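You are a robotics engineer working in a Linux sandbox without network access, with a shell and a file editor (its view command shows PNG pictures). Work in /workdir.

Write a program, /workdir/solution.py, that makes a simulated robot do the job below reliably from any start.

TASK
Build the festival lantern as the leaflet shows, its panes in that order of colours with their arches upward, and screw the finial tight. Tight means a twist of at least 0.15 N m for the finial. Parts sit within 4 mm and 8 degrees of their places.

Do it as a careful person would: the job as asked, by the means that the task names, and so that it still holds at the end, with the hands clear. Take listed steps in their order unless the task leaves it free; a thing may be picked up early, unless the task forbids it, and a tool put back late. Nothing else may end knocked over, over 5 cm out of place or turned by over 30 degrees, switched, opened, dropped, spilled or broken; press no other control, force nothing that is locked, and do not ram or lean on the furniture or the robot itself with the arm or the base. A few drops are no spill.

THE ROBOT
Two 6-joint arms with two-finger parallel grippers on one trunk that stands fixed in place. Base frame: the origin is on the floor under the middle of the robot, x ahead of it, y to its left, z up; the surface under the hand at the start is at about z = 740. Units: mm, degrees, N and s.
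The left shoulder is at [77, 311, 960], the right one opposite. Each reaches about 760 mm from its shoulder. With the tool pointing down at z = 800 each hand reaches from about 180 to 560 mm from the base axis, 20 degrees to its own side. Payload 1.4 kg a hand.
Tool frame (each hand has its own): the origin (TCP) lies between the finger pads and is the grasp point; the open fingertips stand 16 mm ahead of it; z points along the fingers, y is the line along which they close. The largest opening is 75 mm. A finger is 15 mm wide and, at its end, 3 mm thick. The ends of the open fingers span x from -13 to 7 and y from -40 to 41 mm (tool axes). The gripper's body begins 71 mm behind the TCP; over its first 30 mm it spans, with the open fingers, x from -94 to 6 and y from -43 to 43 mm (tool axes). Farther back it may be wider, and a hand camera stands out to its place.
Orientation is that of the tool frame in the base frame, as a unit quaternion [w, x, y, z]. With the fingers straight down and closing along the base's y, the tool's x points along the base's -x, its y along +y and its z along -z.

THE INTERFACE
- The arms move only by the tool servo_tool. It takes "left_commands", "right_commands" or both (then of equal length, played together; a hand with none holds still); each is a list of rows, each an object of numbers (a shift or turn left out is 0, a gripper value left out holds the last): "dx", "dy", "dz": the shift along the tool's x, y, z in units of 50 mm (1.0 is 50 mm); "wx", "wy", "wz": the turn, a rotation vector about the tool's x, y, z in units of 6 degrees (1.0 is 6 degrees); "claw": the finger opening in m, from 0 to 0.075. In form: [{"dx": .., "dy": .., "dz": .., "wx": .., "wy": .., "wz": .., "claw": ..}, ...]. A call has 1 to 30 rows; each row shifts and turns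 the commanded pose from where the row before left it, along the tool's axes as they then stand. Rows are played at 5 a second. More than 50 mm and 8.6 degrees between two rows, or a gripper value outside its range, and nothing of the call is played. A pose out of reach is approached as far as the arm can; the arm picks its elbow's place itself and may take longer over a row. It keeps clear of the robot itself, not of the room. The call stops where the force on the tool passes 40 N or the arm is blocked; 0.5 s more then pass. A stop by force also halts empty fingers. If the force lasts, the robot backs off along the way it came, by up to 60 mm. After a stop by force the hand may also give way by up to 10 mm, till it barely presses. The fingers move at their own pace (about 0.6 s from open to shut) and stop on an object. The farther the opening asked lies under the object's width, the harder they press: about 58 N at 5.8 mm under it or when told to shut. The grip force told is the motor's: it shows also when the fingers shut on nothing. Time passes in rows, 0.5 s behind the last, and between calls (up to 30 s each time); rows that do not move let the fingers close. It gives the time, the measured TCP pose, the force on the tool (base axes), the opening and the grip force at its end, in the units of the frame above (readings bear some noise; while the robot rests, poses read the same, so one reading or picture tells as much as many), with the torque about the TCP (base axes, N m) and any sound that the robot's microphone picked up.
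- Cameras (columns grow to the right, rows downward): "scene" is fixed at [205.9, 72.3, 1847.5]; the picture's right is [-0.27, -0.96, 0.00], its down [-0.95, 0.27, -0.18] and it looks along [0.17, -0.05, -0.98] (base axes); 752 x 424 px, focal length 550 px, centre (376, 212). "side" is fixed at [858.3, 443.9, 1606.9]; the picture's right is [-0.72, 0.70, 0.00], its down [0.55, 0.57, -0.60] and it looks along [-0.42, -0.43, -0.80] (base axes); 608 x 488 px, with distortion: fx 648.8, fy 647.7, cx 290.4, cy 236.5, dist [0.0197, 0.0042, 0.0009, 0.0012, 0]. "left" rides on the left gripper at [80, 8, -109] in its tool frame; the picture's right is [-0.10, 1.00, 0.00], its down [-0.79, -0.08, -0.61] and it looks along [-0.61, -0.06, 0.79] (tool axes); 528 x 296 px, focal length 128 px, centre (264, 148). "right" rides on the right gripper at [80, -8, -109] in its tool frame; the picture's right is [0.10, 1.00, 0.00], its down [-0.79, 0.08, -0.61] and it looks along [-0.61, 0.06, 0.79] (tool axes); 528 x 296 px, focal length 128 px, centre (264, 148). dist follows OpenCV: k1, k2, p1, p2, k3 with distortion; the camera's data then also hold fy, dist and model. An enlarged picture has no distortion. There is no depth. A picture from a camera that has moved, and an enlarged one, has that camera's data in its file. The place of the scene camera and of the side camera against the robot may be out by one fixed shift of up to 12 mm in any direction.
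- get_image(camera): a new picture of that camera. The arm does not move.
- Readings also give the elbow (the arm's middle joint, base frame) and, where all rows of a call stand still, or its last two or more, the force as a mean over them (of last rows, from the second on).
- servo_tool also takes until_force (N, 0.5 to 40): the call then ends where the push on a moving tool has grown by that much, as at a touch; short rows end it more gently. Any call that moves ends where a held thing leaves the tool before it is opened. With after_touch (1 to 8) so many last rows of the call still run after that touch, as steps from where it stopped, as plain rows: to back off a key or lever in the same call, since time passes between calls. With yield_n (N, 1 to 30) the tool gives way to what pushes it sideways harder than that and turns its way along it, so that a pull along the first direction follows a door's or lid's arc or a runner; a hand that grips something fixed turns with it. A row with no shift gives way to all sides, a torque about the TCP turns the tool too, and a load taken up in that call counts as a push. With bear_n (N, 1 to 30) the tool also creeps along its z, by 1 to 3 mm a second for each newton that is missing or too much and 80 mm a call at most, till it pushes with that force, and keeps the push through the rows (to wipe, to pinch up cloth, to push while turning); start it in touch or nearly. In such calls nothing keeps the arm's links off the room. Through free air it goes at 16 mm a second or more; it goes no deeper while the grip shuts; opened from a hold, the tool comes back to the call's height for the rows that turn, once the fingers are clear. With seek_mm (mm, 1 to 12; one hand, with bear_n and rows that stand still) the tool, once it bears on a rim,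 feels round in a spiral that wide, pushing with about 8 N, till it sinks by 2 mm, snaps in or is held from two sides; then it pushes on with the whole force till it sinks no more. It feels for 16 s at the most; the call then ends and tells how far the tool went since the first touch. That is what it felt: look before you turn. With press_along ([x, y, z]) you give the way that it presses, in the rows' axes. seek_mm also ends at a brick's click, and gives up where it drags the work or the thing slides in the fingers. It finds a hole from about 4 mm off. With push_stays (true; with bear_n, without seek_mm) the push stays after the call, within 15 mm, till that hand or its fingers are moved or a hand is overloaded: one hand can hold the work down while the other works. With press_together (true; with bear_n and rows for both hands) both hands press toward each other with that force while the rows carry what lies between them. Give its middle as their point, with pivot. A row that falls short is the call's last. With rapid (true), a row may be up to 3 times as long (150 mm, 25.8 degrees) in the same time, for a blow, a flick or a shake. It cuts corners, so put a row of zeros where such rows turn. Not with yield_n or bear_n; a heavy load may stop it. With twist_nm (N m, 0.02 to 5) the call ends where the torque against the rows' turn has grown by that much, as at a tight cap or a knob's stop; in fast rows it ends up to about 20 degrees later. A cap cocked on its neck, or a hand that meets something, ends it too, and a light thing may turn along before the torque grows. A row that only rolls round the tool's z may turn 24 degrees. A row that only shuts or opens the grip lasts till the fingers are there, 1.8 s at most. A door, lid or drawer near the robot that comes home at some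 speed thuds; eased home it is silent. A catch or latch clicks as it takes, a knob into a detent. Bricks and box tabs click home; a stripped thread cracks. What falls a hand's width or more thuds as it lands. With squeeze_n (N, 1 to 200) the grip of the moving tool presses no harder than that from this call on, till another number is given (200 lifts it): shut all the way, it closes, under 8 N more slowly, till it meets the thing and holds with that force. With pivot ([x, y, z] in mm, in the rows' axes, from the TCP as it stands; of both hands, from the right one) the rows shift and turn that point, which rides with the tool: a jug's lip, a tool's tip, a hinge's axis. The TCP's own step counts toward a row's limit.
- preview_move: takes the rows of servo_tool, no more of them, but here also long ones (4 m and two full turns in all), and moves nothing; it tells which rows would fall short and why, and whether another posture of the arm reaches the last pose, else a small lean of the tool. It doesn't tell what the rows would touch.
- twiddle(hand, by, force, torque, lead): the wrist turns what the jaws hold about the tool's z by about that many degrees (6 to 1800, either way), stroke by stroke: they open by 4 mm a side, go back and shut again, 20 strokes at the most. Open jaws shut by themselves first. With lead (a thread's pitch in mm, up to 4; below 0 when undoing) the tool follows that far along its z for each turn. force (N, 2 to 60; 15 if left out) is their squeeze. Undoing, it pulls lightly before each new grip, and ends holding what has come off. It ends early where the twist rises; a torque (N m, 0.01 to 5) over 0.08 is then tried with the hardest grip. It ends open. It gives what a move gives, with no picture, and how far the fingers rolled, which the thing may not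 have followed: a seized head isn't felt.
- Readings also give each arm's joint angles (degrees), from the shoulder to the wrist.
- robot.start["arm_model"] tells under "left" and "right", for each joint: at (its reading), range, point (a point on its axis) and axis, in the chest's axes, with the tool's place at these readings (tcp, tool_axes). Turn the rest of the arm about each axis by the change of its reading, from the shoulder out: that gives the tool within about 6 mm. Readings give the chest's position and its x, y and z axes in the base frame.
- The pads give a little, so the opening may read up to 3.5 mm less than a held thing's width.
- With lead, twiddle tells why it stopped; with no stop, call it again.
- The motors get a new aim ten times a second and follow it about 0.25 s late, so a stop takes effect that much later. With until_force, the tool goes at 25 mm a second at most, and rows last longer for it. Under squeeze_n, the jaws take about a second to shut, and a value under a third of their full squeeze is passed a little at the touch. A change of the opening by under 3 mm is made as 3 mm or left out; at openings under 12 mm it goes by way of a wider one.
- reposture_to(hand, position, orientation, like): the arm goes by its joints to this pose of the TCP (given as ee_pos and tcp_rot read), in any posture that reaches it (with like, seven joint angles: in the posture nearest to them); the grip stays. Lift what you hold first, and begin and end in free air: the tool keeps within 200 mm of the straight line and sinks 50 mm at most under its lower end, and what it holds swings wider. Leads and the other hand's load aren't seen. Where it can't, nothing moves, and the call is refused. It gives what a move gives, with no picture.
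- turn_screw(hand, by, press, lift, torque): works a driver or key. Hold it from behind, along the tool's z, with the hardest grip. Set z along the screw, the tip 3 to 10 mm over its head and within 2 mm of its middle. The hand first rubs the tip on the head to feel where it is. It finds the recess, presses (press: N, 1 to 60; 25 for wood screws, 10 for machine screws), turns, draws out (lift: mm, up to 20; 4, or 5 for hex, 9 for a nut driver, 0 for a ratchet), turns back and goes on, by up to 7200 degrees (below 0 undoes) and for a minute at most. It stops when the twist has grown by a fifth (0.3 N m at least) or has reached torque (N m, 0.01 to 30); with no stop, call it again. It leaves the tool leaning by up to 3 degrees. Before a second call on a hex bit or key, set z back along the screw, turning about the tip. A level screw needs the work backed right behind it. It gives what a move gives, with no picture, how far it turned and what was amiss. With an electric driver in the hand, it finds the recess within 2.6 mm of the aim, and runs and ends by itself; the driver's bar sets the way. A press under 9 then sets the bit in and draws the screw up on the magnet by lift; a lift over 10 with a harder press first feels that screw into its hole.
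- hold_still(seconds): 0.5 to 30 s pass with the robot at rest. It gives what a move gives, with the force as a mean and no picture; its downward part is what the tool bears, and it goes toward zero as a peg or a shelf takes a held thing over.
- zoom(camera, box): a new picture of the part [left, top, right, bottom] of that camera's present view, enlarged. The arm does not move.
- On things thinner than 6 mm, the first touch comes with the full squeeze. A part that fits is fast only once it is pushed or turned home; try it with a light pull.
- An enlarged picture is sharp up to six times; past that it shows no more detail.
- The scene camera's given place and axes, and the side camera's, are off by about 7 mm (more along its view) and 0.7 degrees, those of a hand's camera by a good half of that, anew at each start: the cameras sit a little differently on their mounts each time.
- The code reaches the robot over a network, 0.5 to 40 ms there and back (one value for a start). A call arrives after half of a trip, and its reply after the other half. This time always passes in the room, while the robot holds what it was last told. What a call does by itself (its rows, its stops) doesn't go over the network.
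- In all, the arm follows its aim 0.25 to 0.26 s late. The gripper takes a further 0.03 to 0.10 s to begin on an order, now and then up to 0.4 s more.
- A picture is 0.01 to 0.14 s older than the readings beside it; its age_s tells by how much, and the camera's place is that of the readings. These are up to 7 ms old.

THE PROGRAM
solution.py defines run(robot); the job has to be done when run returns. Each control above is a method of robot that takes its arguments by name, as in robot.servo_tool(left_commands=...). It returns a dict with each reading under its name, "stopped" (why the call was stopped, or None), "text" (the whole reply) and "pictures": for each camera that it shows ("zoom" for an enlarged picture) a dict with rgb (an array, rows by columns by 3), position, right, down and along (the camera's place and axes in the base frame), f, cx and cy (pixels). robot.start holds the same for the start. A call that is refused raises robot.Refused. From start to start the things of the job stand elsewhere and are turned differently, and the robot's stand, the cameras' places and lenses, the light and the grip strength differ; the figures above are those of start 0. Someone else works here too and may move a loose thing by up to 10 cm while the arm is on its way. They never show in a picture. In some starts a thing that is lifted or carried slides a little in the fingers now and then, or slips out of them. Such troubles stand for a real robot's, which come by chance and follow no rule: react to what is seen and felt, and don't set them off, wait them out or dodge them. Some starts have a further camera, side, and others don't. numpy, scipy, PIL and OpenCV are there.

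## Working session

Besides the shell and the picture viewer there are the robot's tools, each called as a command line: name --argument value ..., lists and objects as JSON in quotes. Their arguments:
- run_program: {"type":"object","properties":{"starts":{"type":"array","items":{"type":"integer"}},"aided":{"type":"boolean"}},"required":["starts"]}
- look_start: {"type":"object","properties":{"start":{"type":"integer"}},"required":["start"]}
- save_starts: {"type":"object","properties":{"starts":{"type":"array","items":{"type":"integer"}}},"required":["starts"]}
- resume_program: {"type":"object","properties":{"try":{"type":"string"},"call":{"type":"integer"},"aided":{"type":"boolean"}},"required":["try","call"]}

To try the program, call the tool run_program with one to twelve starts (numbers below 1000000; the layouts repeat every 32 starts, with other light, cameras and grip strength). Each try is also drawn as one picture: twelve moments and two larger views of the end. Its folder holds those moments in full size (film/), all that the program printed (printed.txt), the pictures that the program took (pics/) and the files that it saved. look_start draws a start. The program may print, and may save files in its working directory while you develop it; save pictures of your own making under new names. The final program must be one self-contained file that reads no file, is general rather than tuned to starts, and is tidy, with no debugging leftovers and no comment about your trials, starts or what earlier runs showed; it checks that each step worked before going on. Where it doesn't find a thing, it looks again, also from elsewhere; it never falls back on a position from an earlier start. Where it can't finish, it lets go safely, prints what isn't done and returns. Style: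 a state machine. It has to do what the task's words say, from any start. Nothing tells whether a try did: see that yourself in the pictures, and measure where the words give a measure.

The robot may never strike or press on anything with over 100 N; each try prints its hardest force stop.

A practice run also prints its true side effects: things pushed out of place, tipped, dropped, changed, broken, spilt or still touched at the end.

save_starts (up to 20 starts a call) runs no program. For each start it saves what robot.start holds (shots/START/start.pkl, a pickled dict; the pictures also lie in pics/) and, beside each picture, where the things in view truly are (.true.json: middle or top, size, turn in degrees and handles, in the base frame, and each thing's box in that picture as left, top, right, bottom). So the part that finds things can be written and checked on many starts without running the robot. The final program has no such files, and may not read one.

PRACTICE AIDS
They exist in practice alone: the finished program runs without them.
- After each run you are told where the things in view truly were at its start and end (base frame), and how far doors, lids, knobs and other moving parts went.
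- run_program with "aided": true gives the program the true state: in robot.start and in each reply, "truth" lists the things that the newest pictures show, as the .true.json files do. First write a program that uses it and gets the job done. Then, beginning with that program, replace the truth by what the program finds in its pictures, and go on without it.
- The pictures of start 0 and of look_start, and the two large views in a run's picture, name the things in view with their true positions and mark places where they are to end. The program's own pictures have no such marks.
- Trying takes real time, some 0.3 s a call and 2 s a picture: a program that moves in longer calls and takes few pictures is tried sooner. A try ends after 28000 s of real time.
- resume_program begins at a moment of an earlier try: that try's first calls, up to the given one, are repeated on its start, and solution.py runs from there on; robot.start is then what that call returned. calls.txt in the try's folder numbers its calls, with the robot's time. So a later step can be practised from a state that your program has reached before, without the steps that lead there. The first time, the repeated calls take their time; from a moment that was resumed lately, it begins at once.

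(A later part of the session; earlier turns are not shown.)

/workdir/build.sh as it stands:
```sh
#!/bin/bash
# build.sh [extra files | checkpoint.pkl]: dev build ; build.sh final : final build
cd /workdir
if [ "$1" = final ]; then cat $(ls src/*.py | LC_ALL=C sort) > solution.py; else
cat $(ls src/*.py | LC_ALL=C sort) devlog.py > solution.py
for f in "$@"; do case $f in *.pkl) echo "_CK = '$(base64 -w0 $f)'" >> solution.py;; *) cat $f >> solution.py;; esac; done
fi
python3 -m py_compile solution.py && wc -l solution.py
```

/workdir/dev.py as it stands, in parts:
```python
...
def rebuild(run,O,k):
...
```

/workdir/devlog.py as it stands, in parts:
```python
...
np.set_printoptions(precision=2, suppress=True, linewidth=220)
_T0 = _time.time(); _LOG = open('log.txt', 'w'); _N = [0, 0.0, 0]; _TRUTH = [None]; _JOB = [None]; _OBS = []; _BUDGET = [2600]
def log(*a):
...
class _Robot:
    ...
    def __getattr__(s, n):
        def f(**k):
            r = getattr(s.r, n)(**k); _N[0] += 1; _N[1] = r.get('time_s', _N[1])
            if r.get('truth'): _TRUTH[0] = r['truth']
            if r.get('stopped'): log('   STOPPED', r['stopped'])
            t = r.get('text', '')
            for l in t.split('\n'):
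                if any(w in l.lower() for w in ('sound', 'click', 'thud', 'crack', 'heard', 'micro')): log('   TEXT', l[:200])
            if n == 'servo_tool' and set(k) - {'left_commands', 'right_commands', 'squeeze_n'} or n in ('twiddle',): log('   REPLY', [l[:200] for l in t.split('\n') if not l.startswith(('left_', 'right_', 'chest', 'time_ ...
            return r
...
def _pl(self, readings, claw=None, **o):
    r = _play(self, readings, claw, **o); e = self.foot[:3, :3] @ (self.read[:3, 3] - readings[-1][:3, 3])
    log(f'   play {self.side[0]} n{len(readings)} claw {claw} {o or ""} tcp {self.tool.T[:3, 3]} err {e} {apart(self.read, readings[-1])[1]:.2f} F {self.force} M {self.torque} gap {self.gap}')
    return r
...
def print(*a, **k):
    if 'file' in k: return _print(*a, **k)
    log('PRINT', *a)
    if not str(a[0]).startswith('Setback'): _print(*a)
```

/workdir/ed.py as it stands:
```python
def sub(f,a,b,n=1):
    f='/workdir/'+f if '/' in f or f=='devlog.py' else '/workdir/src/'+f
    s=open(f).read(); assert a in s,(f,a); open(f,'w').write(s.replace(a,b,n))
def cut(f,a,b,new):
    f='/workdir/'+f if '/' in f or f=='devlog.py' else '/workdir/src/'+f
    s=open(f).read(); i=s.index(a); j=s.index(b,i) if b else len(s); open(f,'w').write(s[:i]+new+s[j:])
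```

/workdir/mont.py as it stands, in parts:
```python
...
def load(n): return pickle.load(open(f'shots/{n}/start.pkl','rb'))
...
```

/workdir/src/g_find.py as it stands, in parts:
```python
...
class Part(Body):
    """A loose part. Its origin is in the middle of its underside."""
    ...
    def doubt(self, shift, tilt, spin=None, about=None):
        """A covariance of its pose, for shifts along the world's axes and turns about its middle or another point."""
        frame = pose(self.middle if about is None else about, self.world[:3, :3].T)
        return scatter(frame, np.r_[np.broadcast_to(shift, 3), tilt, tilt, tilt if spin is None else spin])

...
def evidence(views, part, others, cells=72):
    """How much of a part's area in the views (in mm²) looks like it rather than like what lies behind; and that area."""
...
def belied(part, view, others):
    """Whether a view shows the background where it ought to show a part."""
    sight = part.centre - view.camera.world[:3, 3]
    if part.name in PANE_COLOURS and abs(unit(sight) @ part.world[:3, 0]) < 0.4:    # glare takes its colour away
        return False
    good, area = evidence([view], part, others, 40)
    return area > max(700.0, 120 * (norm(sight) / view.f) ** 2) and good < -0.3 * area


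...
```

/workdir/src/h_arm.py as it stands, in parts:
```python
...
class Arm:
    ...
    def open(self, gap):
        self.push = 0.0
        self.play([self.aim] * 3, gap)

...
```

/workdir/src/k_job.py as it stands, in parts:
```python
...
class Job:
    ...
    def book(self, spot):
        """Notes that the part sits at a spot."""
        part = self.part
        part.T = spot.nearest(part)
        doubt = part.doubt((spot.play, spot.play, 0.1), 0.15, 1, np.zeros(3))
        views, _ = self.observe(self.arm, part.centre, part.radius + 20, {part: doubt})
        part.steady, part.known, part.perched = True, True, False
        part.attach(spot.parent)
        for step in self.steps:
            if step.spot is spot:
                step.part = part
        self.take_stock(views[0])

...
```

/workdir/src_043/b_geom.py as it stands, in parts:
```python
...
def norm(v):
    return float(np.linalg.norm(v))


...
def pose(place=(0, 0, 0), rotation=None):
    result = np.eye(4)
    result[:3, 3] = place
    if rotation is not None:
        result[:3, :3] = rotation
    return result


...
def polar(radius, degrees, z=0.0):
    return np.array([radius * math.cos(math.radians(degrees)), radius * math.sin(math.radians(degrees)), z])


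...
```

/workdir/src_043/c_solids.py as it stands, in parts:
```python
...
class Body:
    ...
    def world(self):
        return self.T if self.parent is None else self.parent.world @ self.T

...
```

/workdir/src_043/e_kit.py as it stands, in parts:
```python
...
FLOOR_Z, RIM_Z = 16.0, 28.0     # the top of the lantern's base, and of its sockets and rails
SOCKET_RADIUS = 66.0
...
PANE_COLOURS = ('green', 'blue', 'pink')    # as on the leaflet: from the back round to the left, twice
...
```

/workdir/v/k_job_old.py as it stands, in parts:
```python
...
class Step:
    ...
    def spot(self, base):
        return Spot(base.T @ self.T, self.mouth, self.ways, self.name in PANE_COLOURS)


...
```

```bash
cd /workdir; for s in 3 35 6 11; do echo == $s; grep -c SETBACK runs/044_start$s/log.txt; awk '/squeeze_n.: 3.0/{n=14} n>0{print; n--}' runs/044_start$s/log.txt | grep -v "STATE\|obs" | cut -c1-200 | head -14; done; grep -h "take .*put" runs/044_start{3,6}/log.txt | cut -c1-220
```

```text
== 3
0
[  70  104.3]    play l n6 claw 0 {'squeeze_n': 3.0} tcp [ 31.36   6.12 114.7 ] err [-0.56  0.37 -2.86] 0.41 F [-2.1  0.2  1. ] M [-0.02  0.    0.01] gap 3.9
[  71  105.5]    play l n3 claw None  tcp [ 31.15   5.74 108.82] err [-0.61  0.09 -0.77] 0.37 F [-0.6 -0.5  0.7] M [0.03 0.02 0.  ] gap 3.9
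[  74  105.5]       green [58.21  0.62 25.34] ax[-17.45   0.22] | est-true [1.11 0.79 0.3 ] tilt 18 moved [ 0.02 -0.03 -0.06 -0.02  0.03 -0.01] sup 133/0.87
[  75  108.1]    play l n7 claw None  tcp [ 48.1    4.87 107.71] err [-7.12 -1.23 -3.34] 1.99 F [-4.3 -1.1  0.9] M [0.06 0.13 0.06] gap 6.3
[  76  109.5]    play l n4 claw None  tcp [ 52.15   5.15 103.91] err [-5.73 -1.99 -1.09] 1.68 F [-2.7  0.2  0.3] M [0.01 0.15 0.05] gap 6.6
[  77  110.8]    play l n3 claw 18.0  tcp [ 55.93   5.63 102.86] err [-1.92 -1.52 -2.15] 0.66 F [1.1 0.8 0.6] M [-0.05 -0.02  0.01] gap 17.7
[  78  112.4]    play l n5 claw None  tcp [ 51.53  11.59 134.62] err [-0.47 -0.62 -3.97] 0.15 F [-0.1 -0.5 -0.6] M [0.04 0.02 0.02] gap 17.7
[  81  112.4]       green [58.52  0.07 15.75] ax[-2.91  0.04] | est-true [ 1.34  1.09 -0.31] tilt 3 moved [ 0.96 -0.44 -0.27 -0.04 -2.9  -0.27] sup 185/0.86
[  84  112.4]       green [57.22  0.84 16.01] ax[-0.14  0.06] | est-true [2.11 1.88 0.01] tilt 3 moved [-0.5   0.19 -0.   -0.07 -0.13  0.35] sup 70/0.32
[ 136  163.8]    play l n6 claw 0 {'squeeze_n': 3.0} tcp [ 11.96 -26.9  116.18] err [-0.29  0.7  -2.14] 0.16 F [-0.8  0.5  0.5] M [0.   0.03 0.01] gap 3.9
[ 137  165.0]    play l n3 claw None  tcp [ 12.04 -27.26 109.01] err [-0.72  0.12 -1.52] 0.42 F [-1.5  1.4  1.1] M [ 0.05 -0.03  0.01] gap 3.9
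[ 140  165.0]       pink [ 29.75 -48.9   24.19] ax[-8.64 15.43] | est-true [0.27 0.68 0.09] tilt 18 moved [ 0.48  0.19 -0.05  0.12 -0.32  0.  ] sup 119/0.82
[ 141  168.1]    play l n8 claw None  tcp [ 20.19 -41.92 109.69] err [-3.82  6.29 -2.12] 1.88 F [-2.2  1.7  1.4] M [0.14 0.09 0.01] gap 5.7
[ 142  169.4]    play l n4 claw None  tcp [ 23.26 -45.97 104.99] err [-1.82  4.7  -0.8 ] 1.58 F [0.3 0.  1.8] M [0.14 0.12 0.01] gap 6.3
== 35
0
[  75  107.5]    play l n6 claw 0 {'squeeze_n': 3.0} tcp [ 29.51   6.13 117.36] err [-0.68 -0.33  0.41] 0.17 F [-1.  -0.1 -0.1] M [ 0.01 -0.01 -0.01] gap 3.8
[  76  108.7]    play l n3 claw None  tcp [ 29.64   5.78 110.11] err [-0.65 -0.95  1.53] 0.17 F [1.3 0.4 2.5] M [ 0.07  0.04 -0.06] gap 3.8
[  79  108.7]       green [57.99 -0.02 24.23] ax[-18.01   0.57] | est-true [0.47 0.41 0.05] tilt 19 moved [ 0.11 -0.53  0.24 -0.31 -0.16 -0.27] sup 130/0.87
[  80  111.4]    play l n7 claw None  tcp [ 46.11   5.86 109.89] err [-7.93 -1.37  0.2 ] 1.87 F [-2.6 -0.7  1.4] M [-0.03  0.16 -0.06] gap 5.8
[  81  113.2]    play l n4 claw None  tcp [ 51.87   5.33 104.41] err [-4.86 -2.45  0.75] 1.44 F [-0.6 -0.6  2.9] M [0.02 0.14 0.  ] gap 6.4
[  82  114.4]    play l n3 claw 18.0  tcp [ 54.37   6.4  104.65] err [-2.35 -1.37  0.98] 0.85 F [0.3 1.  0.2] M [-0.03  0.    0.02] gap 18.6
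[  83  116.0]    play l n5 claw None  tcp [ 50.32  12.32 137.11] err [-0.14 -0.79 -0.65] 0.26 F [-3.2  1.3  0.8] M [ 0.    0.01 -0.01] gap 18.6
[  86  116.0]       green [58.09 -0.24 15.88] ax[-2.75  0.17] | est-true [ 1.03  0.89 -0.17] tilt 3 moved [ 0.56 -0.65 -0.14 -0.17 -2.73 -0.16] sup 178/0.88
[  89  116.0]       green [57.19  0.89 16.02] ax[-0.14  0.09] | est-true [2.08 1.95 0.02] tilt 3 moved [-0.45  0.35 -0.   -0.1  -0.12  0.4 ] sup 66/0.31
[ 146  170.1]    play l n6 claw 0 {'squeeze_n': 3.0} tcp [ 11.   -29.04 116.21] err [-0.32 -1.46  0.64] 0.23 F [-1.1 -0.4 -0.4] M [0.02 0.   0.  ] gap 3.8
[ 147  171.2]    play l n3 claw None  tcp [ 11.16 -27.35 109.36] err [-0.17 -0.61  1.73] 0.12 F [ 0.2 -0.4  1.1] M [ 0.02  0.06 -0.01] gap 3.8
[ 150  171.2]       pink [ 29.63 -48.97  25.45] ax[-9.12 15.4 ] | est-true [0.79 0.58 0.3 ] tilt 18 moved [ 0.18 -0.12 -0.05 -0.07 -0.13  0.01] sup 133/0.85
[ 151  174.6]    play l n8 claw None  tcp [ 20.77 -44.25 108.75] err [-2.53  3.46  0.04] 1.56 F [1.9 0.1 3.6] M [ 0.12  0.09 -0.01] gap 6.4
[ 152  176.5]    play l n4 claw None  tcp [ 21.81 -47.43 103.82] err [-2.02  2.59  1.26] 1.31 F [0.3 0.7 3.5] M [ 0.1   0.11 -0.04] gap 6.7
== 6
0
[  99  115.8]    play l n6 claw 0 {'squeeze_n': 3.0} tcp [ 41.96   4.76 122.82] err [0.11 0.35 0.93] 0.17 F [-1.4  0.  -1.5] M [0.01 0.04 0.03] gap 3.8
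[ 100  117.1]    play l n4 claw None  tcp [ 40.42   3.76 113.36] err [-0.73  0.22  0.03] 0.22 F [ 0.5  0.4 -0.6] M [ 0.02  0.02 -0.05] gap 3.8
[ 103  117.1]       green [58.07 -0.09 23.99] ax[-10.38   0.09] | est-true [0.28 0.98 0.28] tilt 11 moved [-0.16 -0.25 -0.09 -0.28  0.1  -0.12] sup 157/0.92
[ 104  119.8]    play l n5 claw None  tcp [ 49.34   2.43 111.97] err [-4.76 -1.36  1.17] 0.93 F [-1.4 -0.3  0.9] M [ 0.01  0.06 -0.07] gap 4.2
[ 105  121.7]    play l n4 claw None  tcp [ 54.18   1.52 107.28] err [-1.18 -2.69  3.44] 0.96 F [ 1.1 -0.3  1. ] M [ 0.01  0.1  -0.02] gap 4.8
[ 106  123.0]    play l n3 claw 18.0  tcp [ 55.63   3.62 105.58] err [ 0.37 -0.6   1.68] 0.34 F [ 0.  -0.8  0.2] M [0.02 0.04 0.  ] gap 17.8
[ 107  124.5]    play l n5 claw None  tcp [ 53.43   6.77 136.77] err [ 0.58  1.03 -1.5 ] 0.39 F [-2.6 -0.6 -0.9] M [-0.03 -0.02  0.05] gap 17.8
[ 110  124.5]       green [58.34  0.11 15.79] ax[-2.8   0.25] | est-true [ 1.24  1.3  -0.26] tilt 3 moved [ 0.76 -0.51 -0.24 -0.29 -2.79 -0.1 ] sup 180/0.93
[ 113  124.5]       green [57.26  1.21 16.03] ax[-0.15  0.09] | est-true [2.15 2.27 0.03] tilt 3 moved [-0.5   0.49  0.   -0.13 -0.13  0.55] sup 85/0.38
[ 151  172.8]    play l n6 claw 0 {'squeeze_n': 3.0} tcp [ 15.74 -31.69 117.78] err [-0.62  0.04 -0.41] 0.12 F [-0.1 -0.7 -1.3] M [ 0.01  0.01 -0.02] gap 3.8
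[ 152  173.9]    play l n3 claw None  tcp [ 15.55 -31.81 110.86] err [-0.71 -0.08  1.06] 0.14 F [-0.1 -0.2  1.2] M [ 0.03  0.03 -0.01] gap 3.8
[ 155  173.9]       pink [ 29.24 -49.08  24.66] ax[-7.52 12.08] | est-true [0.6  0.98 0.31] tilt 14 moved [-0.18 -0.3   0.11 -0.31  0.07 -0.1 ] sup 110/0.80
[ 156  176.3]    play l n6 claw None  tcp [ 21.85 -42.3  109.47] err [-3.08  5.4  -0.42] 1.40 F [0.3 0.3 2.1] M [0.1  0.08 0.  ] gap 5.0
[ 157  178.1]    play l n4 claw None  tcp [ 25.   -45.85 105.35] err [-0.52  3.91  1.96] 1.00 F [-1.9  1.5  1.2] M [ 0.1   0.04 -0.06] gap 5.7
== 11
2
[  87  109.7]    play l n6 claw 0 {'squeeze_n': 3.0} tcp [ 12.76 -40.24 125.78] err [-0.1   0.    0.14] 0.41 F [-0.6  0.1  0.1] M [-0.01  0.   -0.01] gap 3.7
[  88  110.8]    play l n3 claw None  tcp [ 12.13 -39.24 118.3 ] err [-0.32 -0.45  0.34] 0.36 F [ 0.3 -0.8  1.9] M [-0.02  0.04 -0.05] gap 3.7
[  91  110.8]       pink [ 28.58 -49.66  23.35] ax[-6.15  8.53] | est-true [ 0.97  0.74 -0.38] tilt 11 moved [-0.39 -0.09  0.16 -0.36  0.22 -0.1 ] sup 91/0.78
[  92  113.5]    play l n5 claw None  tcp [ 16.98 -47.93 114.79] err [-2.37  3.28 -1.95] 0.80 F [-0.6  2.5 -0.1] M [ 0.09  0.04 -0.05] gap 4.2
[  93  115.2]    play l n3 claw None  tcp [ 20.63 -50.09 111.71] err [0.45 2.13 1.56] 0.70 F [-2.1  2.2 -0.5] M [ 0.06  0.02 -0.02] gap 4.5
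[  94  116.3]    play l n3 claw 18.0  tcp [ 20.33 -50.98 111.51] err [0.15 1.23 1.35] 0.53 F [0.1 0.8 0.6] M [ 0.02 -0.02  0.01] gap 18.4
[  95  117.8]    play l n5 claw None  tcp [ 13.38 -51.36 144.96] err [0.08 0.07 0.08] 0.20 F [ 1.6 -1.  -0.5] M [ 0.02  0.03 -0.01] gap 18.4
[  98  117.8]       pink [ 28.83 -49.27  16.44] ax[-0.13  0.9 ] | est-true [-0.26  0.41  0.43] tilt 1 moved [-0.03 -0.01  0.43  0.35  0.85  0.33] sup 128/0.85
[ 101  117.8]       pink [ 28.77 -48.52  16.01] ax[-0.1   0.22] | est-true [-0.31  0.65  0.01] tilt 1 moved [ 0.71 -0.37  0.01  0.04  0.25  0.5 ] sup 121/0.83
[ 130  154.7]    play l n6 claw 0 {'squeeze_n': 3.0} tcp [ 46.59   6.   118.66] err [-1.25 -1.39 -1.77] 0.29 F [ 1.  -0.1 -0.1] M [ 0.01 -0.03  0.01] gap 3.8
[ 131  155.9]    play l n3 claw None  tcp [ 48.19   6.32 114.33] err [-0.73 -0.75  0.73] 0.57 F [-2.1  0.5  0.2] M [-0.04  0.01  0.01] gap 3.8
[ 134  155.9]       green [57.84  0.52 24.43] ax[-5.94  0.06] | est-true [0.38 0.57 0.2 ] tilt 6 moved [ 0.08 -0.07 -0.01 -0.09 -0.07 -0.08] sup 70/0.92
[ 135  157.9]    play l n4 claw None  tcp [ 52.34   7.25 110.74] err [-3.82 -0.07 -0.23] 0.74 F [-3.3  0.4 -0.1] M [ 0.    0.04 -0.01] gap 3.8
[ 136  159.2]    play l n4 claw None  tcp [ 54.33   7.18 105.93] err [-3.36  0.09  1.61] 0.55 F [-2.4  0.5  2.2] M [ 0.03  0.08 -0.04] gap 3.8
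[  10    9.3]    take l at [-25. 352.   0.] tilt20 w4 c5.6 q[ -2.  52.  64.  63. 110. -92.] | put l at [57.  0. 16.] tilt27 w4 c20.0 q[ 15.  52.  64.  41.  75. 105.]
[  84  112.4]    take l at [-100.  272.    0.] tilt30 w4 c3.0 q[  1.  37.  90.  55. 120.  91.] | put l at [ 29. -49.  16.] tilt35 w4 c18.3 q[ 27.  52.  65.  33. 106.  58.]
[ 150  172.3]    take l at [-100.  352.    0.] tilt30 w4 c4.3 q[-10.  37.  91.  48. 120.  79.] | put l at [29. 50. 16.] tilt30 w4 c3.1 q[ 17.  54.  59.  38.  83. -11.]
[  10    9.4]    take l at [-25. 352.   0.] tilt10 w4 c3.1 q[ -2.  44.  79.  57. 100. -92.] | put l at [57.  0. 16.] tilt17 w4 c18.2 q[ 22.  53.  61.  49.  86. 111.]
[ 113  124.5]    take l at [-100.  272.    0.] tilt10 w4 c2.1 q[-12.  26. 107.  50.  80.  78.] | put l at [ 29. -49.  16.] tilt17 w4 c17.0 q[  39.   50.   66.   48.   94. -110.]
[ 165  181.1]    take l at [-100.  352.    0.] tilt20 w4 c2.1 q[-10.  23. 109.  46. 110.  80.] | put l at [29. 50. 16.] tilt20 w4 c3.5 q[25. 52. 57. 52. 88. -4.]
```

```bash
cd /workdir && sed -n 68,80p runs/044_start3/calls.txt | cut -c1-260; python3 - <<'EOF'
import pickle,numpy as np
np.set_printoptions(precision=2,suppress=True)
for s in (3,35,6,11):
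    O=[o for o in pickle.load(open(f'runs/044_start{s}/obs.pkl','rb')) if o['n']>0]
    print(s,[k for k in O[0]]) if s==3 else 0
    B=np.array([[o['call'],*o['base'][:2,3],np.degrees(o['base'][1,0])] for o in O]); print(s,B[::6].round(1).tolist())
EOF
grep -B8 -A3 SETBACK runs/044_start11/log.txt | cut -c1-200 | head -40
```

```text
68 101.9 s zoom
69 102.0 s zoom
70 104.3 s servo_tool
71 105.5 s servo_tool
72 105.5 s get_image
73 105.5 s zoom
74 105.6 s zoom
75 108.1 s servo_tool
76 109.5 s servo_tool
77 110.8 s servo_tool
78 112.4 s servo_tool
79 112.4 s get_image
80 112.4 s zoom
3 ['n', 'call', 'side', 'tool', 'read', 'gap', 'mount', 'bal', 'free', 'parts', 'cams', 'camT', 'bals', 'base', 'leaf', 'truth']
3 [[15.0, 0.5, -0.2, 0.0], [37.0, 0.3, 0.3, -0.0], [58.0, 0.3, 0.2, 0.0], [84.0, 0.6, 0.6, 0.1], [106.0, 0.4, 0.5, -0.1], [127.0, 0.5, 0.7, -0.2], [153.0, 0.6, 0.6, -0.1], [176.0, 0.5, 0.6, -0.0], [200.0, 0.5, 0.3, -0.1]]
35 [[15.0, 0.3, -0.2, 0.0], [37.0, 0.2, 0.3, -0.0], [58.0, 0.3, 0.4, 0.0], [86.0, 0.5, 0.5, 0.1], [108.0, 0.4, 0.3, -0.0], [129.0, 0.5, 0.4, -0.1], [157.0, 0.5, 0.4, -0.1], [177.0, 0.5, 0.3, -0.1], [202.0, 0.4, 0.2, 0.1]]
6 [[15.0, 0.4, -0.2, -0.0], [37.0, 0.4, 0.4, -0.0], [58.0, 0.5, 0.3, -0.0], [82.0, 0.6, 0.7, 0.1], [110.0, 0.6, 0.7, 0.0], [133.0, 0.4, 0.7, -0.1], [155.0, 0.3, 0.4, 0.1], [180.0, 0.2, 0.5, 0.0], [205.0, 0.3, 0.4, -0.1]]
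11 [[15.0, 0.4, -0.2, 0.1], [37.0, 0.1, 0.1, -0.0], [58.0, 0.2, 0.2, 0.0], [86.0, 0.2, 0.2, 0.1], [111.0, 0.2, 0.1, 0.0], [141.0, 0.4, 0.4, 0.1], [161.0, 0.4, 0.4, 0.1], [180.0, -0.1, -0.0, 0.2], [206.0, 0.3, 0.4, 0.0], [230.0, 0.4, 0.3, 0.0]]
[  58   90.6]  obs13 r tcp [-207.27 -226.62  195.71] d [-0.09  0.02 -0.1   0.01  0.01  0.  ] sup 829/0.91 0.5s
[  61   90.6]  obs14 l tcp [ 20.35 -48.92 120.43] d [-2.27 -0.46  0.99  0.32 -0.27  0.25] sup 1544/0.87 0.7s
[  61   90.6]       pink [ 34.16 -65.68  33.28] ax[-6.51 11.91] | est-true [-0.73  1.25  6.06] tilt 14 moved [-0.07 -0.3   0.82  0.   -0.18 -0.03] sup 84/0.60
[  61   90.6] STATE fit pink sb0 rt129
[  62   93.7]    play l n3 claw None  tcp [ 24.72 -48.13 120.91] err [-0.28  0.01  0.21] 0.30 F [ 0.3 -0.7 -0.5] M [ 0.01 -0.03  0.  ] gap 3.0
[  65   93.7]  obs15 l tcp [ 25.67 -46.85 120.83] d [ 1.4  -0.64  0.42  0.13  0.1  -0.32] sup 1558/0.89 0.7s
[  65   93.7]       pink [ 39.88 -63.44  33.17] ax[-6.6  11.83] | est-true [-0.08  1.44  5.95] tilt 14 moved [ 0.1  -0.26 -0.51 -0.   -0.04 -0.01] sup 77/0.58
[  67   93.7]   FIND find_in_hand True pink [ 40.64 -64.35  26.47] ax[-3.45 13.61] | est-true [ 3.05  1.86 -0.84] tilt 14 z0.97 perched False moved 7.5 1s
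[  67   93.7] SETBACK fit the pink has slid in the fingers
[  67   93.7] PRINT Setback: the pink has slid in the fingers
[  67   93.7] STATE recover pink sb1 rt136
[  68   95.9]    play l n2 claw None  tcp [ 24.57 -47.26 125.25] err [-1.77 -0.16 -1.84] 0.39 F [0.3 0.3 0.4] M [ 0.   -0.04 -0.04] gap 3.0
--
[ 157  176.3]    play l n6 claw 0 {'squeeze_n': 30.0} tcp [-100.48  346.19   88.82] err [ 0.49 -0.31  0.07] 0.34 F [ 0.7  0.3 -0.4] M [ 0.01 -0.01  0.05] gap 3.4
[ 158  177.7]    play l n4 claw None  tcp [-99.94 346.17 103.61] err [ 0.87  0.2  -0.98] 0.31 F [ 0.6  0.5 -0.6] M [ 0.01  0.   -0.02] gap 3.4
[ 159  179.2]    play l n5 claw None  tcp [-100.8   346.6   120.89] err [ 0.06  0.66 -0.72] 0.29 F [-0.2  0.7 -1.2] M [ 0.01 -0.01  0.03] gap 3.4
[ 161  179.2]  obs37 l tcp [-100.85  347.24  120.69] d [-0.45  0.07  0.5   0.   -0.04 -0.11] sup 401/0.90 0.3s
[ 161  179.2]       blue [-100.78  353.43   31.68] ax[0.1  0.13] | est-true [ 0.29  0.52 -0.32] tilt 0 moved [ 0.09  0.21 -0.21  0.15  0.02 -0.48] sup 56/0.84
[ 161  179.2] STATE carry blue sb0 rt339
[ 162  181.0]    STOPPED stopped in row 4 (left hand): the held thing left the tool; the commanded pose is now the measured one
[ 162  181.0]    play l n37 claw None  tcp [-101.28  349.04  183.23] err [-114.42  318.26   56.81] 118.32 F [ 0.5 -0.7 -0.7] M [-0.03  0.   -0.01] gap 0.0
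[ 162  181.0] SETBACK carry the left arm was stopped: stopped in row 4 (left hand): the held thing left the tool; the commanded pose is now the measured one
[ 162  181.0] PRINT Setback: the left arm was stopped: stopped in row 4 (left hand): the held thing left the tool; the commanded pose is now the measured one
[ 162  181.0] STATE recover blue sb1 rt343
[ 163  183.6] STATE examine blue sb1 rt344
```

```bash
cd /workdir && export OMP_NUM_THREADS=1 OPENBLAS_NUM_THREADS=1 && python3 - <<'EOF'
from ed import *
sub('k_job.py',"doubt = part.doubt((spot.play, spot.play, 0.1), 0.15, 1, np.zeros(3))","doubt = part.doubt((spot.play, spot.play, 0.1), 2 if part.name in PANE_COLOURS else 0.15, 1, np.zeros(3))")
sub('devlog.py',"gap {self.gap}')","gap {self.gap} g{_GF[0].get(self.side)}')")
sub('devlog.py',"            if r.get('truth'): _TRUTH[0] = r['truth']","            if r.get('truth'): _TRUTH[0] = r['truth']\n            _GF[0] = {x: r.get(x + '_gripper_force') for x in ('left', 'right')}")
sub('devlog.py',"_OBS = []; ","_OBS = []; _GF = [{}]; ")
EOF
cat > t_bel2.py <<'EOF'
from dev import *
def one(run):
    O=pickle.load(open(f'runs/{run}/obs.pkl','rb')); pres=[]; absent=[]
    for k in range(8,len(O),6):
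        try: vs,scene,parts=rebuild(run,O,k)
        except Exception as e: continue
        pil=[p for p in parts if p.name=='pillar']
        base=[b for b in scene if b.name=='base'][0]
        spots=[base.T@pose(polar(SOCKET_RADIUS,a,FLOOR_Z)) for a in range(30,360,60)]
        for T in spots:
            ps=[p for p in pil if norm((p.world-T)[:3,3])<3]
            if not ps and any(norm((p.world-T)[:2,3])<25 for p in pil): continue
            p=ps[0] if ps else Part('pillar',T)
            others=[b for b in scene if b is not p]; good,area=evidence(vs[:1],p,others,40); sc=vs[0].f/norm(p.centre-vs[0].camera.world[:3,3])
            if area>max(700,120/sc**2): (pres if ps else absent).append((good/area,O[k]['n']))
    q=lambda a,ps:np.percentile([x[0] for x in a],ps).round(2) if a else None
    return f'{run} present {len(pres)} {q(pres,[0,2,10,50])} absent {len(absent)} {q(absent,[50,75,90,100])} low {[(round(a,2),n) for a,n in sorted(pres)[:4]]}'
if __name__=='__main__':
    from multiprocessing import Pool
    print('\n'.join(Pool(2).map(one,sys.argv[1:])))
EOF
timeout 550 python3 t_bel2.py 043_start{68,70,71,73,74,69,72,75} 034_start39 2>&1 | cut -c1-220
```

```text
043_start68 present 85 [0.25 0.29 0.44 0.7 ] absent 48 [-0.72 -0.54 -0.24 -0.05] low [(np.float64(0.25), 149), (np.float64(0.27), 221), (np.float64(0.29), 185), (np.float64(0.35), 221)]
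043_start70 present 40 [0.52 0.53 0.59 0.69] absent 56 [-0.61 -0.45 -0.23  0.  ] low [(np.float64(0.52), 54), (np.float64(0.53), 143), (np.float64(0.58), 125), (np.float64(0.58), 84)]
043_start71 present 98 [0.23 0.38 0.52 0.72] absent 43 [-0.69 -0.55 -0.42 -0.21] low [(np.float64(0.23), 228), (np.float64(0.31), 293), (np.float64(0.38), 245), (np.float64(0.41), 228)]
043_start73 present 55 [0.51 0.55 0.66 0.76] absent 51 [-0.67 -0.53 -0.41 -0.2 ] low [(np.float64(0.51), 177), (np.float64(0.55), 72), (np.float64(0.57), 143), (np.float64(0.62), 143)]
043_start74 present 63 [0.35 0.44 0.52 0.73] absent 49 [-0.71 -0.56 -0.44  0.01] low [(np.float64(0.35), 204), (np.float64(0.43), 248), (np.float64(0.46), 180), (np.float64(0.48), 192)]
043_start69 present 36 [0.42 0.43 0.52 0.7 ] absent 65 [-0.72 -0.52 -0.38  0.  ] low [(np.float64(0.42), 76), (np.float64(0.44), 124), (np.float64(0.46), 129), (np.float64(0.52), 124)]
043_start72 present 35 [0.24 0.34 0.46 0.69] absent 70 [-0.76 -0.62 -0.49 -0.07] low [(np.float64(0.24), 146), (np.float64(0.39), 97), (np.float64(0.42), 167), (np.float64(0.43), 146)]
043_start75 present 32 [0.53 0.56 0.6  0.67] absent 47 [-0.65 -0.5  -0.22  0.13] low [(np.float64(0.53), 119), (np.float64(0.58), 131), (np.float64(0.6), 125), (np.float64(0.6), 131)]
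034_start39 present 96 [0.16 0.25 0.47 0.67] absent 43 [-0.66 -0.49 -0.43  0.02] low [(np.float64(0.16), 273), (np.float64(0.18), 171), (np.float64(0.26), 177), (np.float64(0.28), 165)]
```

```bash
cd /workdir && export OMP_NUM_THREADS=1 OPENBLAS_NUM_THREADS=1 && python3 - <<'EOF'
from ed import *
sub('g_find.py',"and good < -0.3 * area","and good < (0 if part.name == 'pillar' else -0.3) * area")
EOF
FIRST=8 LAST=17 timeout 560 python3 t_plan.py 35 38 41 39 2>&1 | cut -c1-190
```

```text
== (565, 70)
green [57.  0.] 29.6 w4 g[ 0.  8. 79.] | l t35 c4.5 m11 clr25.0,25.0 | l t39 c23.5 m11 clr25.0,10.5 rows 50 look [-200. -249.] 2s
pink [ 29. -50.] 25.7 w4 g[ 0.  8. 79.] | l t35 c3.2 m21 clr25.0,25.0 | l t37 c20.9 m10 clr25.0,9.3 rows 30 look [ -56. -366.] 2s
blue [29. 50.] 10.4 w4 g[ 0.  8. 79.] | l t35 c2.8 m22 clr25.0,25.0 | l t35 c6.0 m13 clr25.0,8.8 rows 37 look [-200. -249.] 1s
blue [-29. -49.] 12.4 w4 g[ 0.  8. 79.] | l t35 c5.1 m11 clr25.0,25.0 | l t35 c5.6 m15 clr25.0,8.8 rows 39 look [-232. -288.] 1s
pink [-100.  352.] 29.1 w47 g[ 1.  0. 75.] | l t45 c2.0 m20 clr25.0,21.7 | l t45 c1.0 m34 clr25.0,25.0 rows 8 look [-200. -249.] 1s REST
pink [-29.  50.] 9.1 w4 g[ 0.  0. 79.] | l t20 c2.5 m20 clr25.0,25.0 | l t20 c6.4 m9 clr25.0,12.2 rows 26 look [-129. -293.] 2s
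green [-100.  352.] 29.3 w47 g[ 1.  0. 75.] | l t45 c1.5 m22 clr25.0,25.0 | l t45 c1.0 m34 clr25.0,25.0 rows 9 look [-200. -249.] 1s REST
green [-57.   0.] 9.8 w4 g[ 0.  0. 79.] | l t20 c2.5 m20 clr25.0,25.0 | l t20 c7.1 m9 clr25.0,12.1 rows 44 look [-149. -339.] 2s
ring [0. 0.] 8.6 w25.2 g[58. -1.  9.] | r t45 c1.3 m32 clr1.6,24.0 | r t45 c6.3 m12 clr25.0,9.3 rows 19 look [-247.  203.] 1s
dome [0. 0.] 4.8 w17.6 g[ 0.  0. 63.] | r t53 c1.1 m29 clr25.0,25.0 | r t55 c2.2 m15 clr25.0,25.0 rows 26 look [-247.  203.] 1s
bead [0. 0.] 14.1 w25.2 g[-0.  0.  9.] | l t53 c2.0 m15 clr0.9,25.0 | l t50 c10.9 m20 clr25.0,3.7 rows 21 look [-200. -249.] 1s
finial [-170.  -63.] 37.2 w25.5 g[0. 0. 9.] | r t46 c6.8 m5 clr6.4,25.0 | r t18 c1.6 m23 clr3.7,25.0 rows 26 look [-186.  260.] 9s REST
finial [0. 0.] 10.1 w25.5 g[-0.  0.  9.] | l t21 c2.0 m18 clr0.8,25.0 | l t85 c4.5 m32 clr25.0,8.9 rows 26 look [-129. -293.] 10s
== (515, 20)
pink [ 29. -50.] 23.7 w4 g[ 0.  0. 79.] | l t20 c2.5 m26 clr25.0,25.0 | l t27 c21.1 m12 clr25.0,13.9 rows 42 look [ -63. -364.] 3s
green [57.  0.] 23.8 w4 g[ 0.  0. 79.] | l t20 c2.9 m18 clr25.0,25.0 | l t27 c20.8 m12 clr25.0,13.8 rows 47 look [-205. -246.] 3s
blue [-29. -49.] 9.7 w4 g[ 0.  8. 79.] | l t35 c2.7 m27 clr25.0,25.0 | l t35 c5.4 m17 clr25.0,8.8 rows 37 look [-237. -284.] 1s
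blue [29. 50.] 10.2 w4 g[ 0.  0. 79.] | l t20 c3.1 m18 clr25.0,25.0 | l t20 c7.0 m7 clr25.0,12.2 rows 28 look [-205. -246.] 1s
green [-100.  352.] 27.0 w47 g[ 1.  0. 74.] | l t30 c1.9 m20 clr25.0,21.6 | l t30 c1.0 m34 clr25.0,25.0 rows 9 look [-205. -246.] 1s REST
green [-57.   0.] 7.7 w4 g[ 0.  0. 79.] | l t20 c2.2 m26 clr25.0,25.0 | l t20 c5.3 m13 clr25.0,12.1 rows 43 look [-156. -336.] 2s
pink [-100.  352.] 26.8 w47 g[ 1.  0. 74.] | l t30 c1.7 m19 clr25.0,25.0 | l t30 c1.0 m34 clr25.0,25.0 rows 9 look [-205. -246.] 1s REST
pink [-29.  50.] 7.8 w4 g[ 0.  0. 79.] | l t20 c2.2 m26 clr25.0,25.0 | l t20 c5.4 m13 clr25.0,12.2 rows 26 look [-135. -290.] 2s
ring [0. 0.] 7.0 w25.2 g[58. -1.  9.] | r t45 c1.2 m29 clr2.4,25.0 | r t45 c4.8 m21 clr25.0,9.3 rows 16 look [-220.  233.] 1s
dome [0. 0.] 4.0 w17.6 g[ 0.  0. 63.] | r t53 c1.2 m26 clr25.0,25.0 | r t55 c1.4 m23 clr25.0,25.0 rows 24 look [-220.  233.] 0s
bead [0. 0.] 13.8 w25.2 g[-0.  0.  9.] | r t25 c1.3 m25 clr3.6,25.0 | r t65 c10.5 m27 clr25.0,3.7 rows 27 look [-220.  233.] 2s
finial [0. 0.] 9.7 w25.5 g[-0.  0.  9.] | r t20 c1.5 m29 clr0.8,25.0 | r t85 c4.6 m32 clr25.0,8.8 rows 27 look [-220.  233.] 2s
== (415, -30)
pink [ 29. -50.] 11.9 w4 g[ 0.  8. 79.] | r t40 c3.8 m10 clr25.0,25.0 | r t40 c6.3 m30 clr25.0,6.5 rows 30 look [-170.  271.] 2s
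green [57.  0.] 11.5 w4 g[ 0.  8. 79.] | l t35 c3.1 m21 clr25.0,25.0 | l t35 c6.8 m13 clr25.0,9.0 rows 28 look [-196. -253.] 2s
blue [-29. -49.] 6.9 w4 g[ 0.  0. 79.] | l t20 c2.1 m29 clr25.0,25.0 | l t20 c4.6 m13 clr25.0,12.2 rows 30 look [-143. -341.] 1s
blue [29. 50.] 6.4 w4 g[ 0.  0. 79.] | l t20 c2.3 m29 clr25.0,25.0 | l t20 c4.0 m17 clr25.0,12.2 rows 35 look [-196. -253.] 1s
green [-57.   0.] 6.5 w4 g[ 0.  0. 79.] | l t20 c2.3 m28 clr25.0,25.0 | l t20 c4.1 m20 clr25.0,12.1 rows 43 look [-143. -341.] 1s
pink [-29.  50.] 7.6 w4 g[ 0.  0. 79.] | l t20 c2.7 m21 clr25.0,25.0 | l t20 c4.7 m19 clr25.0,12.1 rows 26 look [-124. -295.] 1s
ring [0. 0.] 6.2 w25.2 g[58. -1.  9.] | r t25 c1.1 m35 clr2.9,25.0 | r t25 c4.7 m23 clr25.0,9.3 rows 17 look [-170.  271.] 2s
dome [0. 0.] 2.8 w17.6 g[ 0.  0. 63.] | r t36 c0.9 m35 clr25.0,25.0 | r t35 c1.3 m24 clr25.0,25.0 rows 22 look [-170.  271.] 1s
bead [ -36. -236.] 36.8 w25.2 g[-0.  0.  8.] | r t30 c1.5 m23 clr5.4,23.1 | r t30 c1.2 m37 clr6.5,25.0 rows 11 look [-170.  271.] 13s REST
bead [0. 0.] 14.1 w25.2 g[-0.  0.  9.] | r t27 c1.9 m19 clr2.9,25.0 | r t65 c10.1 m36 clr25.0,3.7 rows 22 look [-170.  271.] 15s
finial [ -30. -223.] 32.4 w25.5 g[0. 0. 9.] | r t14 c1.0 m36 clr4.1,25.0 | r t22 c1.5 m36 clr0.3,25.0 rows 14 look [-170.  271.] 12s REST
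finial [0. 0.] 9.9 w25.5 g[-0.  0.  9.] | r t22 c1.9 m33 clr3.3,25.0 | r t70 c5.6 m37 clr25.0,7.0 rows 29 look [-170.  271.] 15s
== (515, -80)
pink [ 29. -50.] 19.1 w4 g[ 0. 14. 79.] | r t45 c4.9 m8 clr25.0,25.0 | r t45 c11.4 m24 clr25.0,3.3 rows 31 look [-184.  262.] 2s
green [57.  0.] 31.1 w4 g[ 0.  8. 79.] | l t40 c3.8 m17 clr25.0,25.0 | l t43 c25.5 m10 clr25.0,9.3 rows 34 look [-242. -209.] 3s
blue [-29. -49.] 13.8 w4 g[ 0.  8. 79.] | l t40 c3.3 m19 clr25.0,25.0 | l t40 c8.7 m9 clr25.0,6.6 rows 33 look [-280. -242.] 2s
blue [29. 50.] 11.8 w4 g[ 0.  8. 79.] | l t35 c3.2 m22 clr25.0,25.0 | l t35 c7.0 m10 clr25.0,8.8 rows 28 look [-242. -209.] 1s
green [-57.   0.] 18.4 w4 g[ 0.  8. 79.] | l t35 c9.5 m6 clr25.0,25.0 | l t35 c7.3 m10 clr25.0,8.9 rows 33 look [ -23. -319.] 1s
pink [-100.  272.] 37.7 w47 g[ 1.  0. 74.] | l t30 c1.6 m20 clr25.0,25.0 | l t30 c1.0 m33 clr25.0,25.0 rows 9 look [-242. -209.] 1s REST
pink [-29.  50.] 18.6 w4 g[ 0.  8. 79.] | l t40 c2.8 m27 clr25.0,25.0 | l t40 c14.0 m6 clr25.0,6.6 rows 41 look [-208. -306.] 2s
ring [0. 0.] 6.6 w25.2 g[58.  1.  9.] | r t35 c1.2 m31 clr2.0,25.0 | r t35 c4.8 m22 clr25.0,9.3 rows 18 look [-213.  303.] 1s
dome [0. 0.] 4.0 w17.6 g[ 0.  0. 63.] | r t56 c1.4 m22 clr25.0,25.0 | r t55 c1.1 m28 clr25.0,25.0 rows 23 look [-184.  262.] 0s
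bead [0. 0.] 13.9 w25.2 g[-0.  0.  9.] | r t32 c1.9 m21 clr3.6,25.0 | r t30 c11.6 m14 clr25.0,3.9 rows 22 look [-184.  262.] 2s
finial [-145. -331.] 33.8 w25.5 g[-0.  0.  9.] | r t45 c2.7 m14 clr0.8,25.0 | r t46 c1.6 m23 clr2.0,25.0 rows 17 look [-184.  262.] 11s REST
finial [0. 0.] 9.5 w25.5 g[-0.  0.  9.] | r t5 c1.4 m23 clr8.7,25.0 | r t85 c4.6 m31 clr25.0,8.8 rows 24 look [-184.  262.] 12s
```

```bash
cd /workdir && sed -i 's/_BUDGET = \[2600\]/_BUDGET = [2000]/' devlog.py && ./build.sh && python3 -m pyflakes solution.py 2>/dev/null | head
```

```text
2785 solution.py
```

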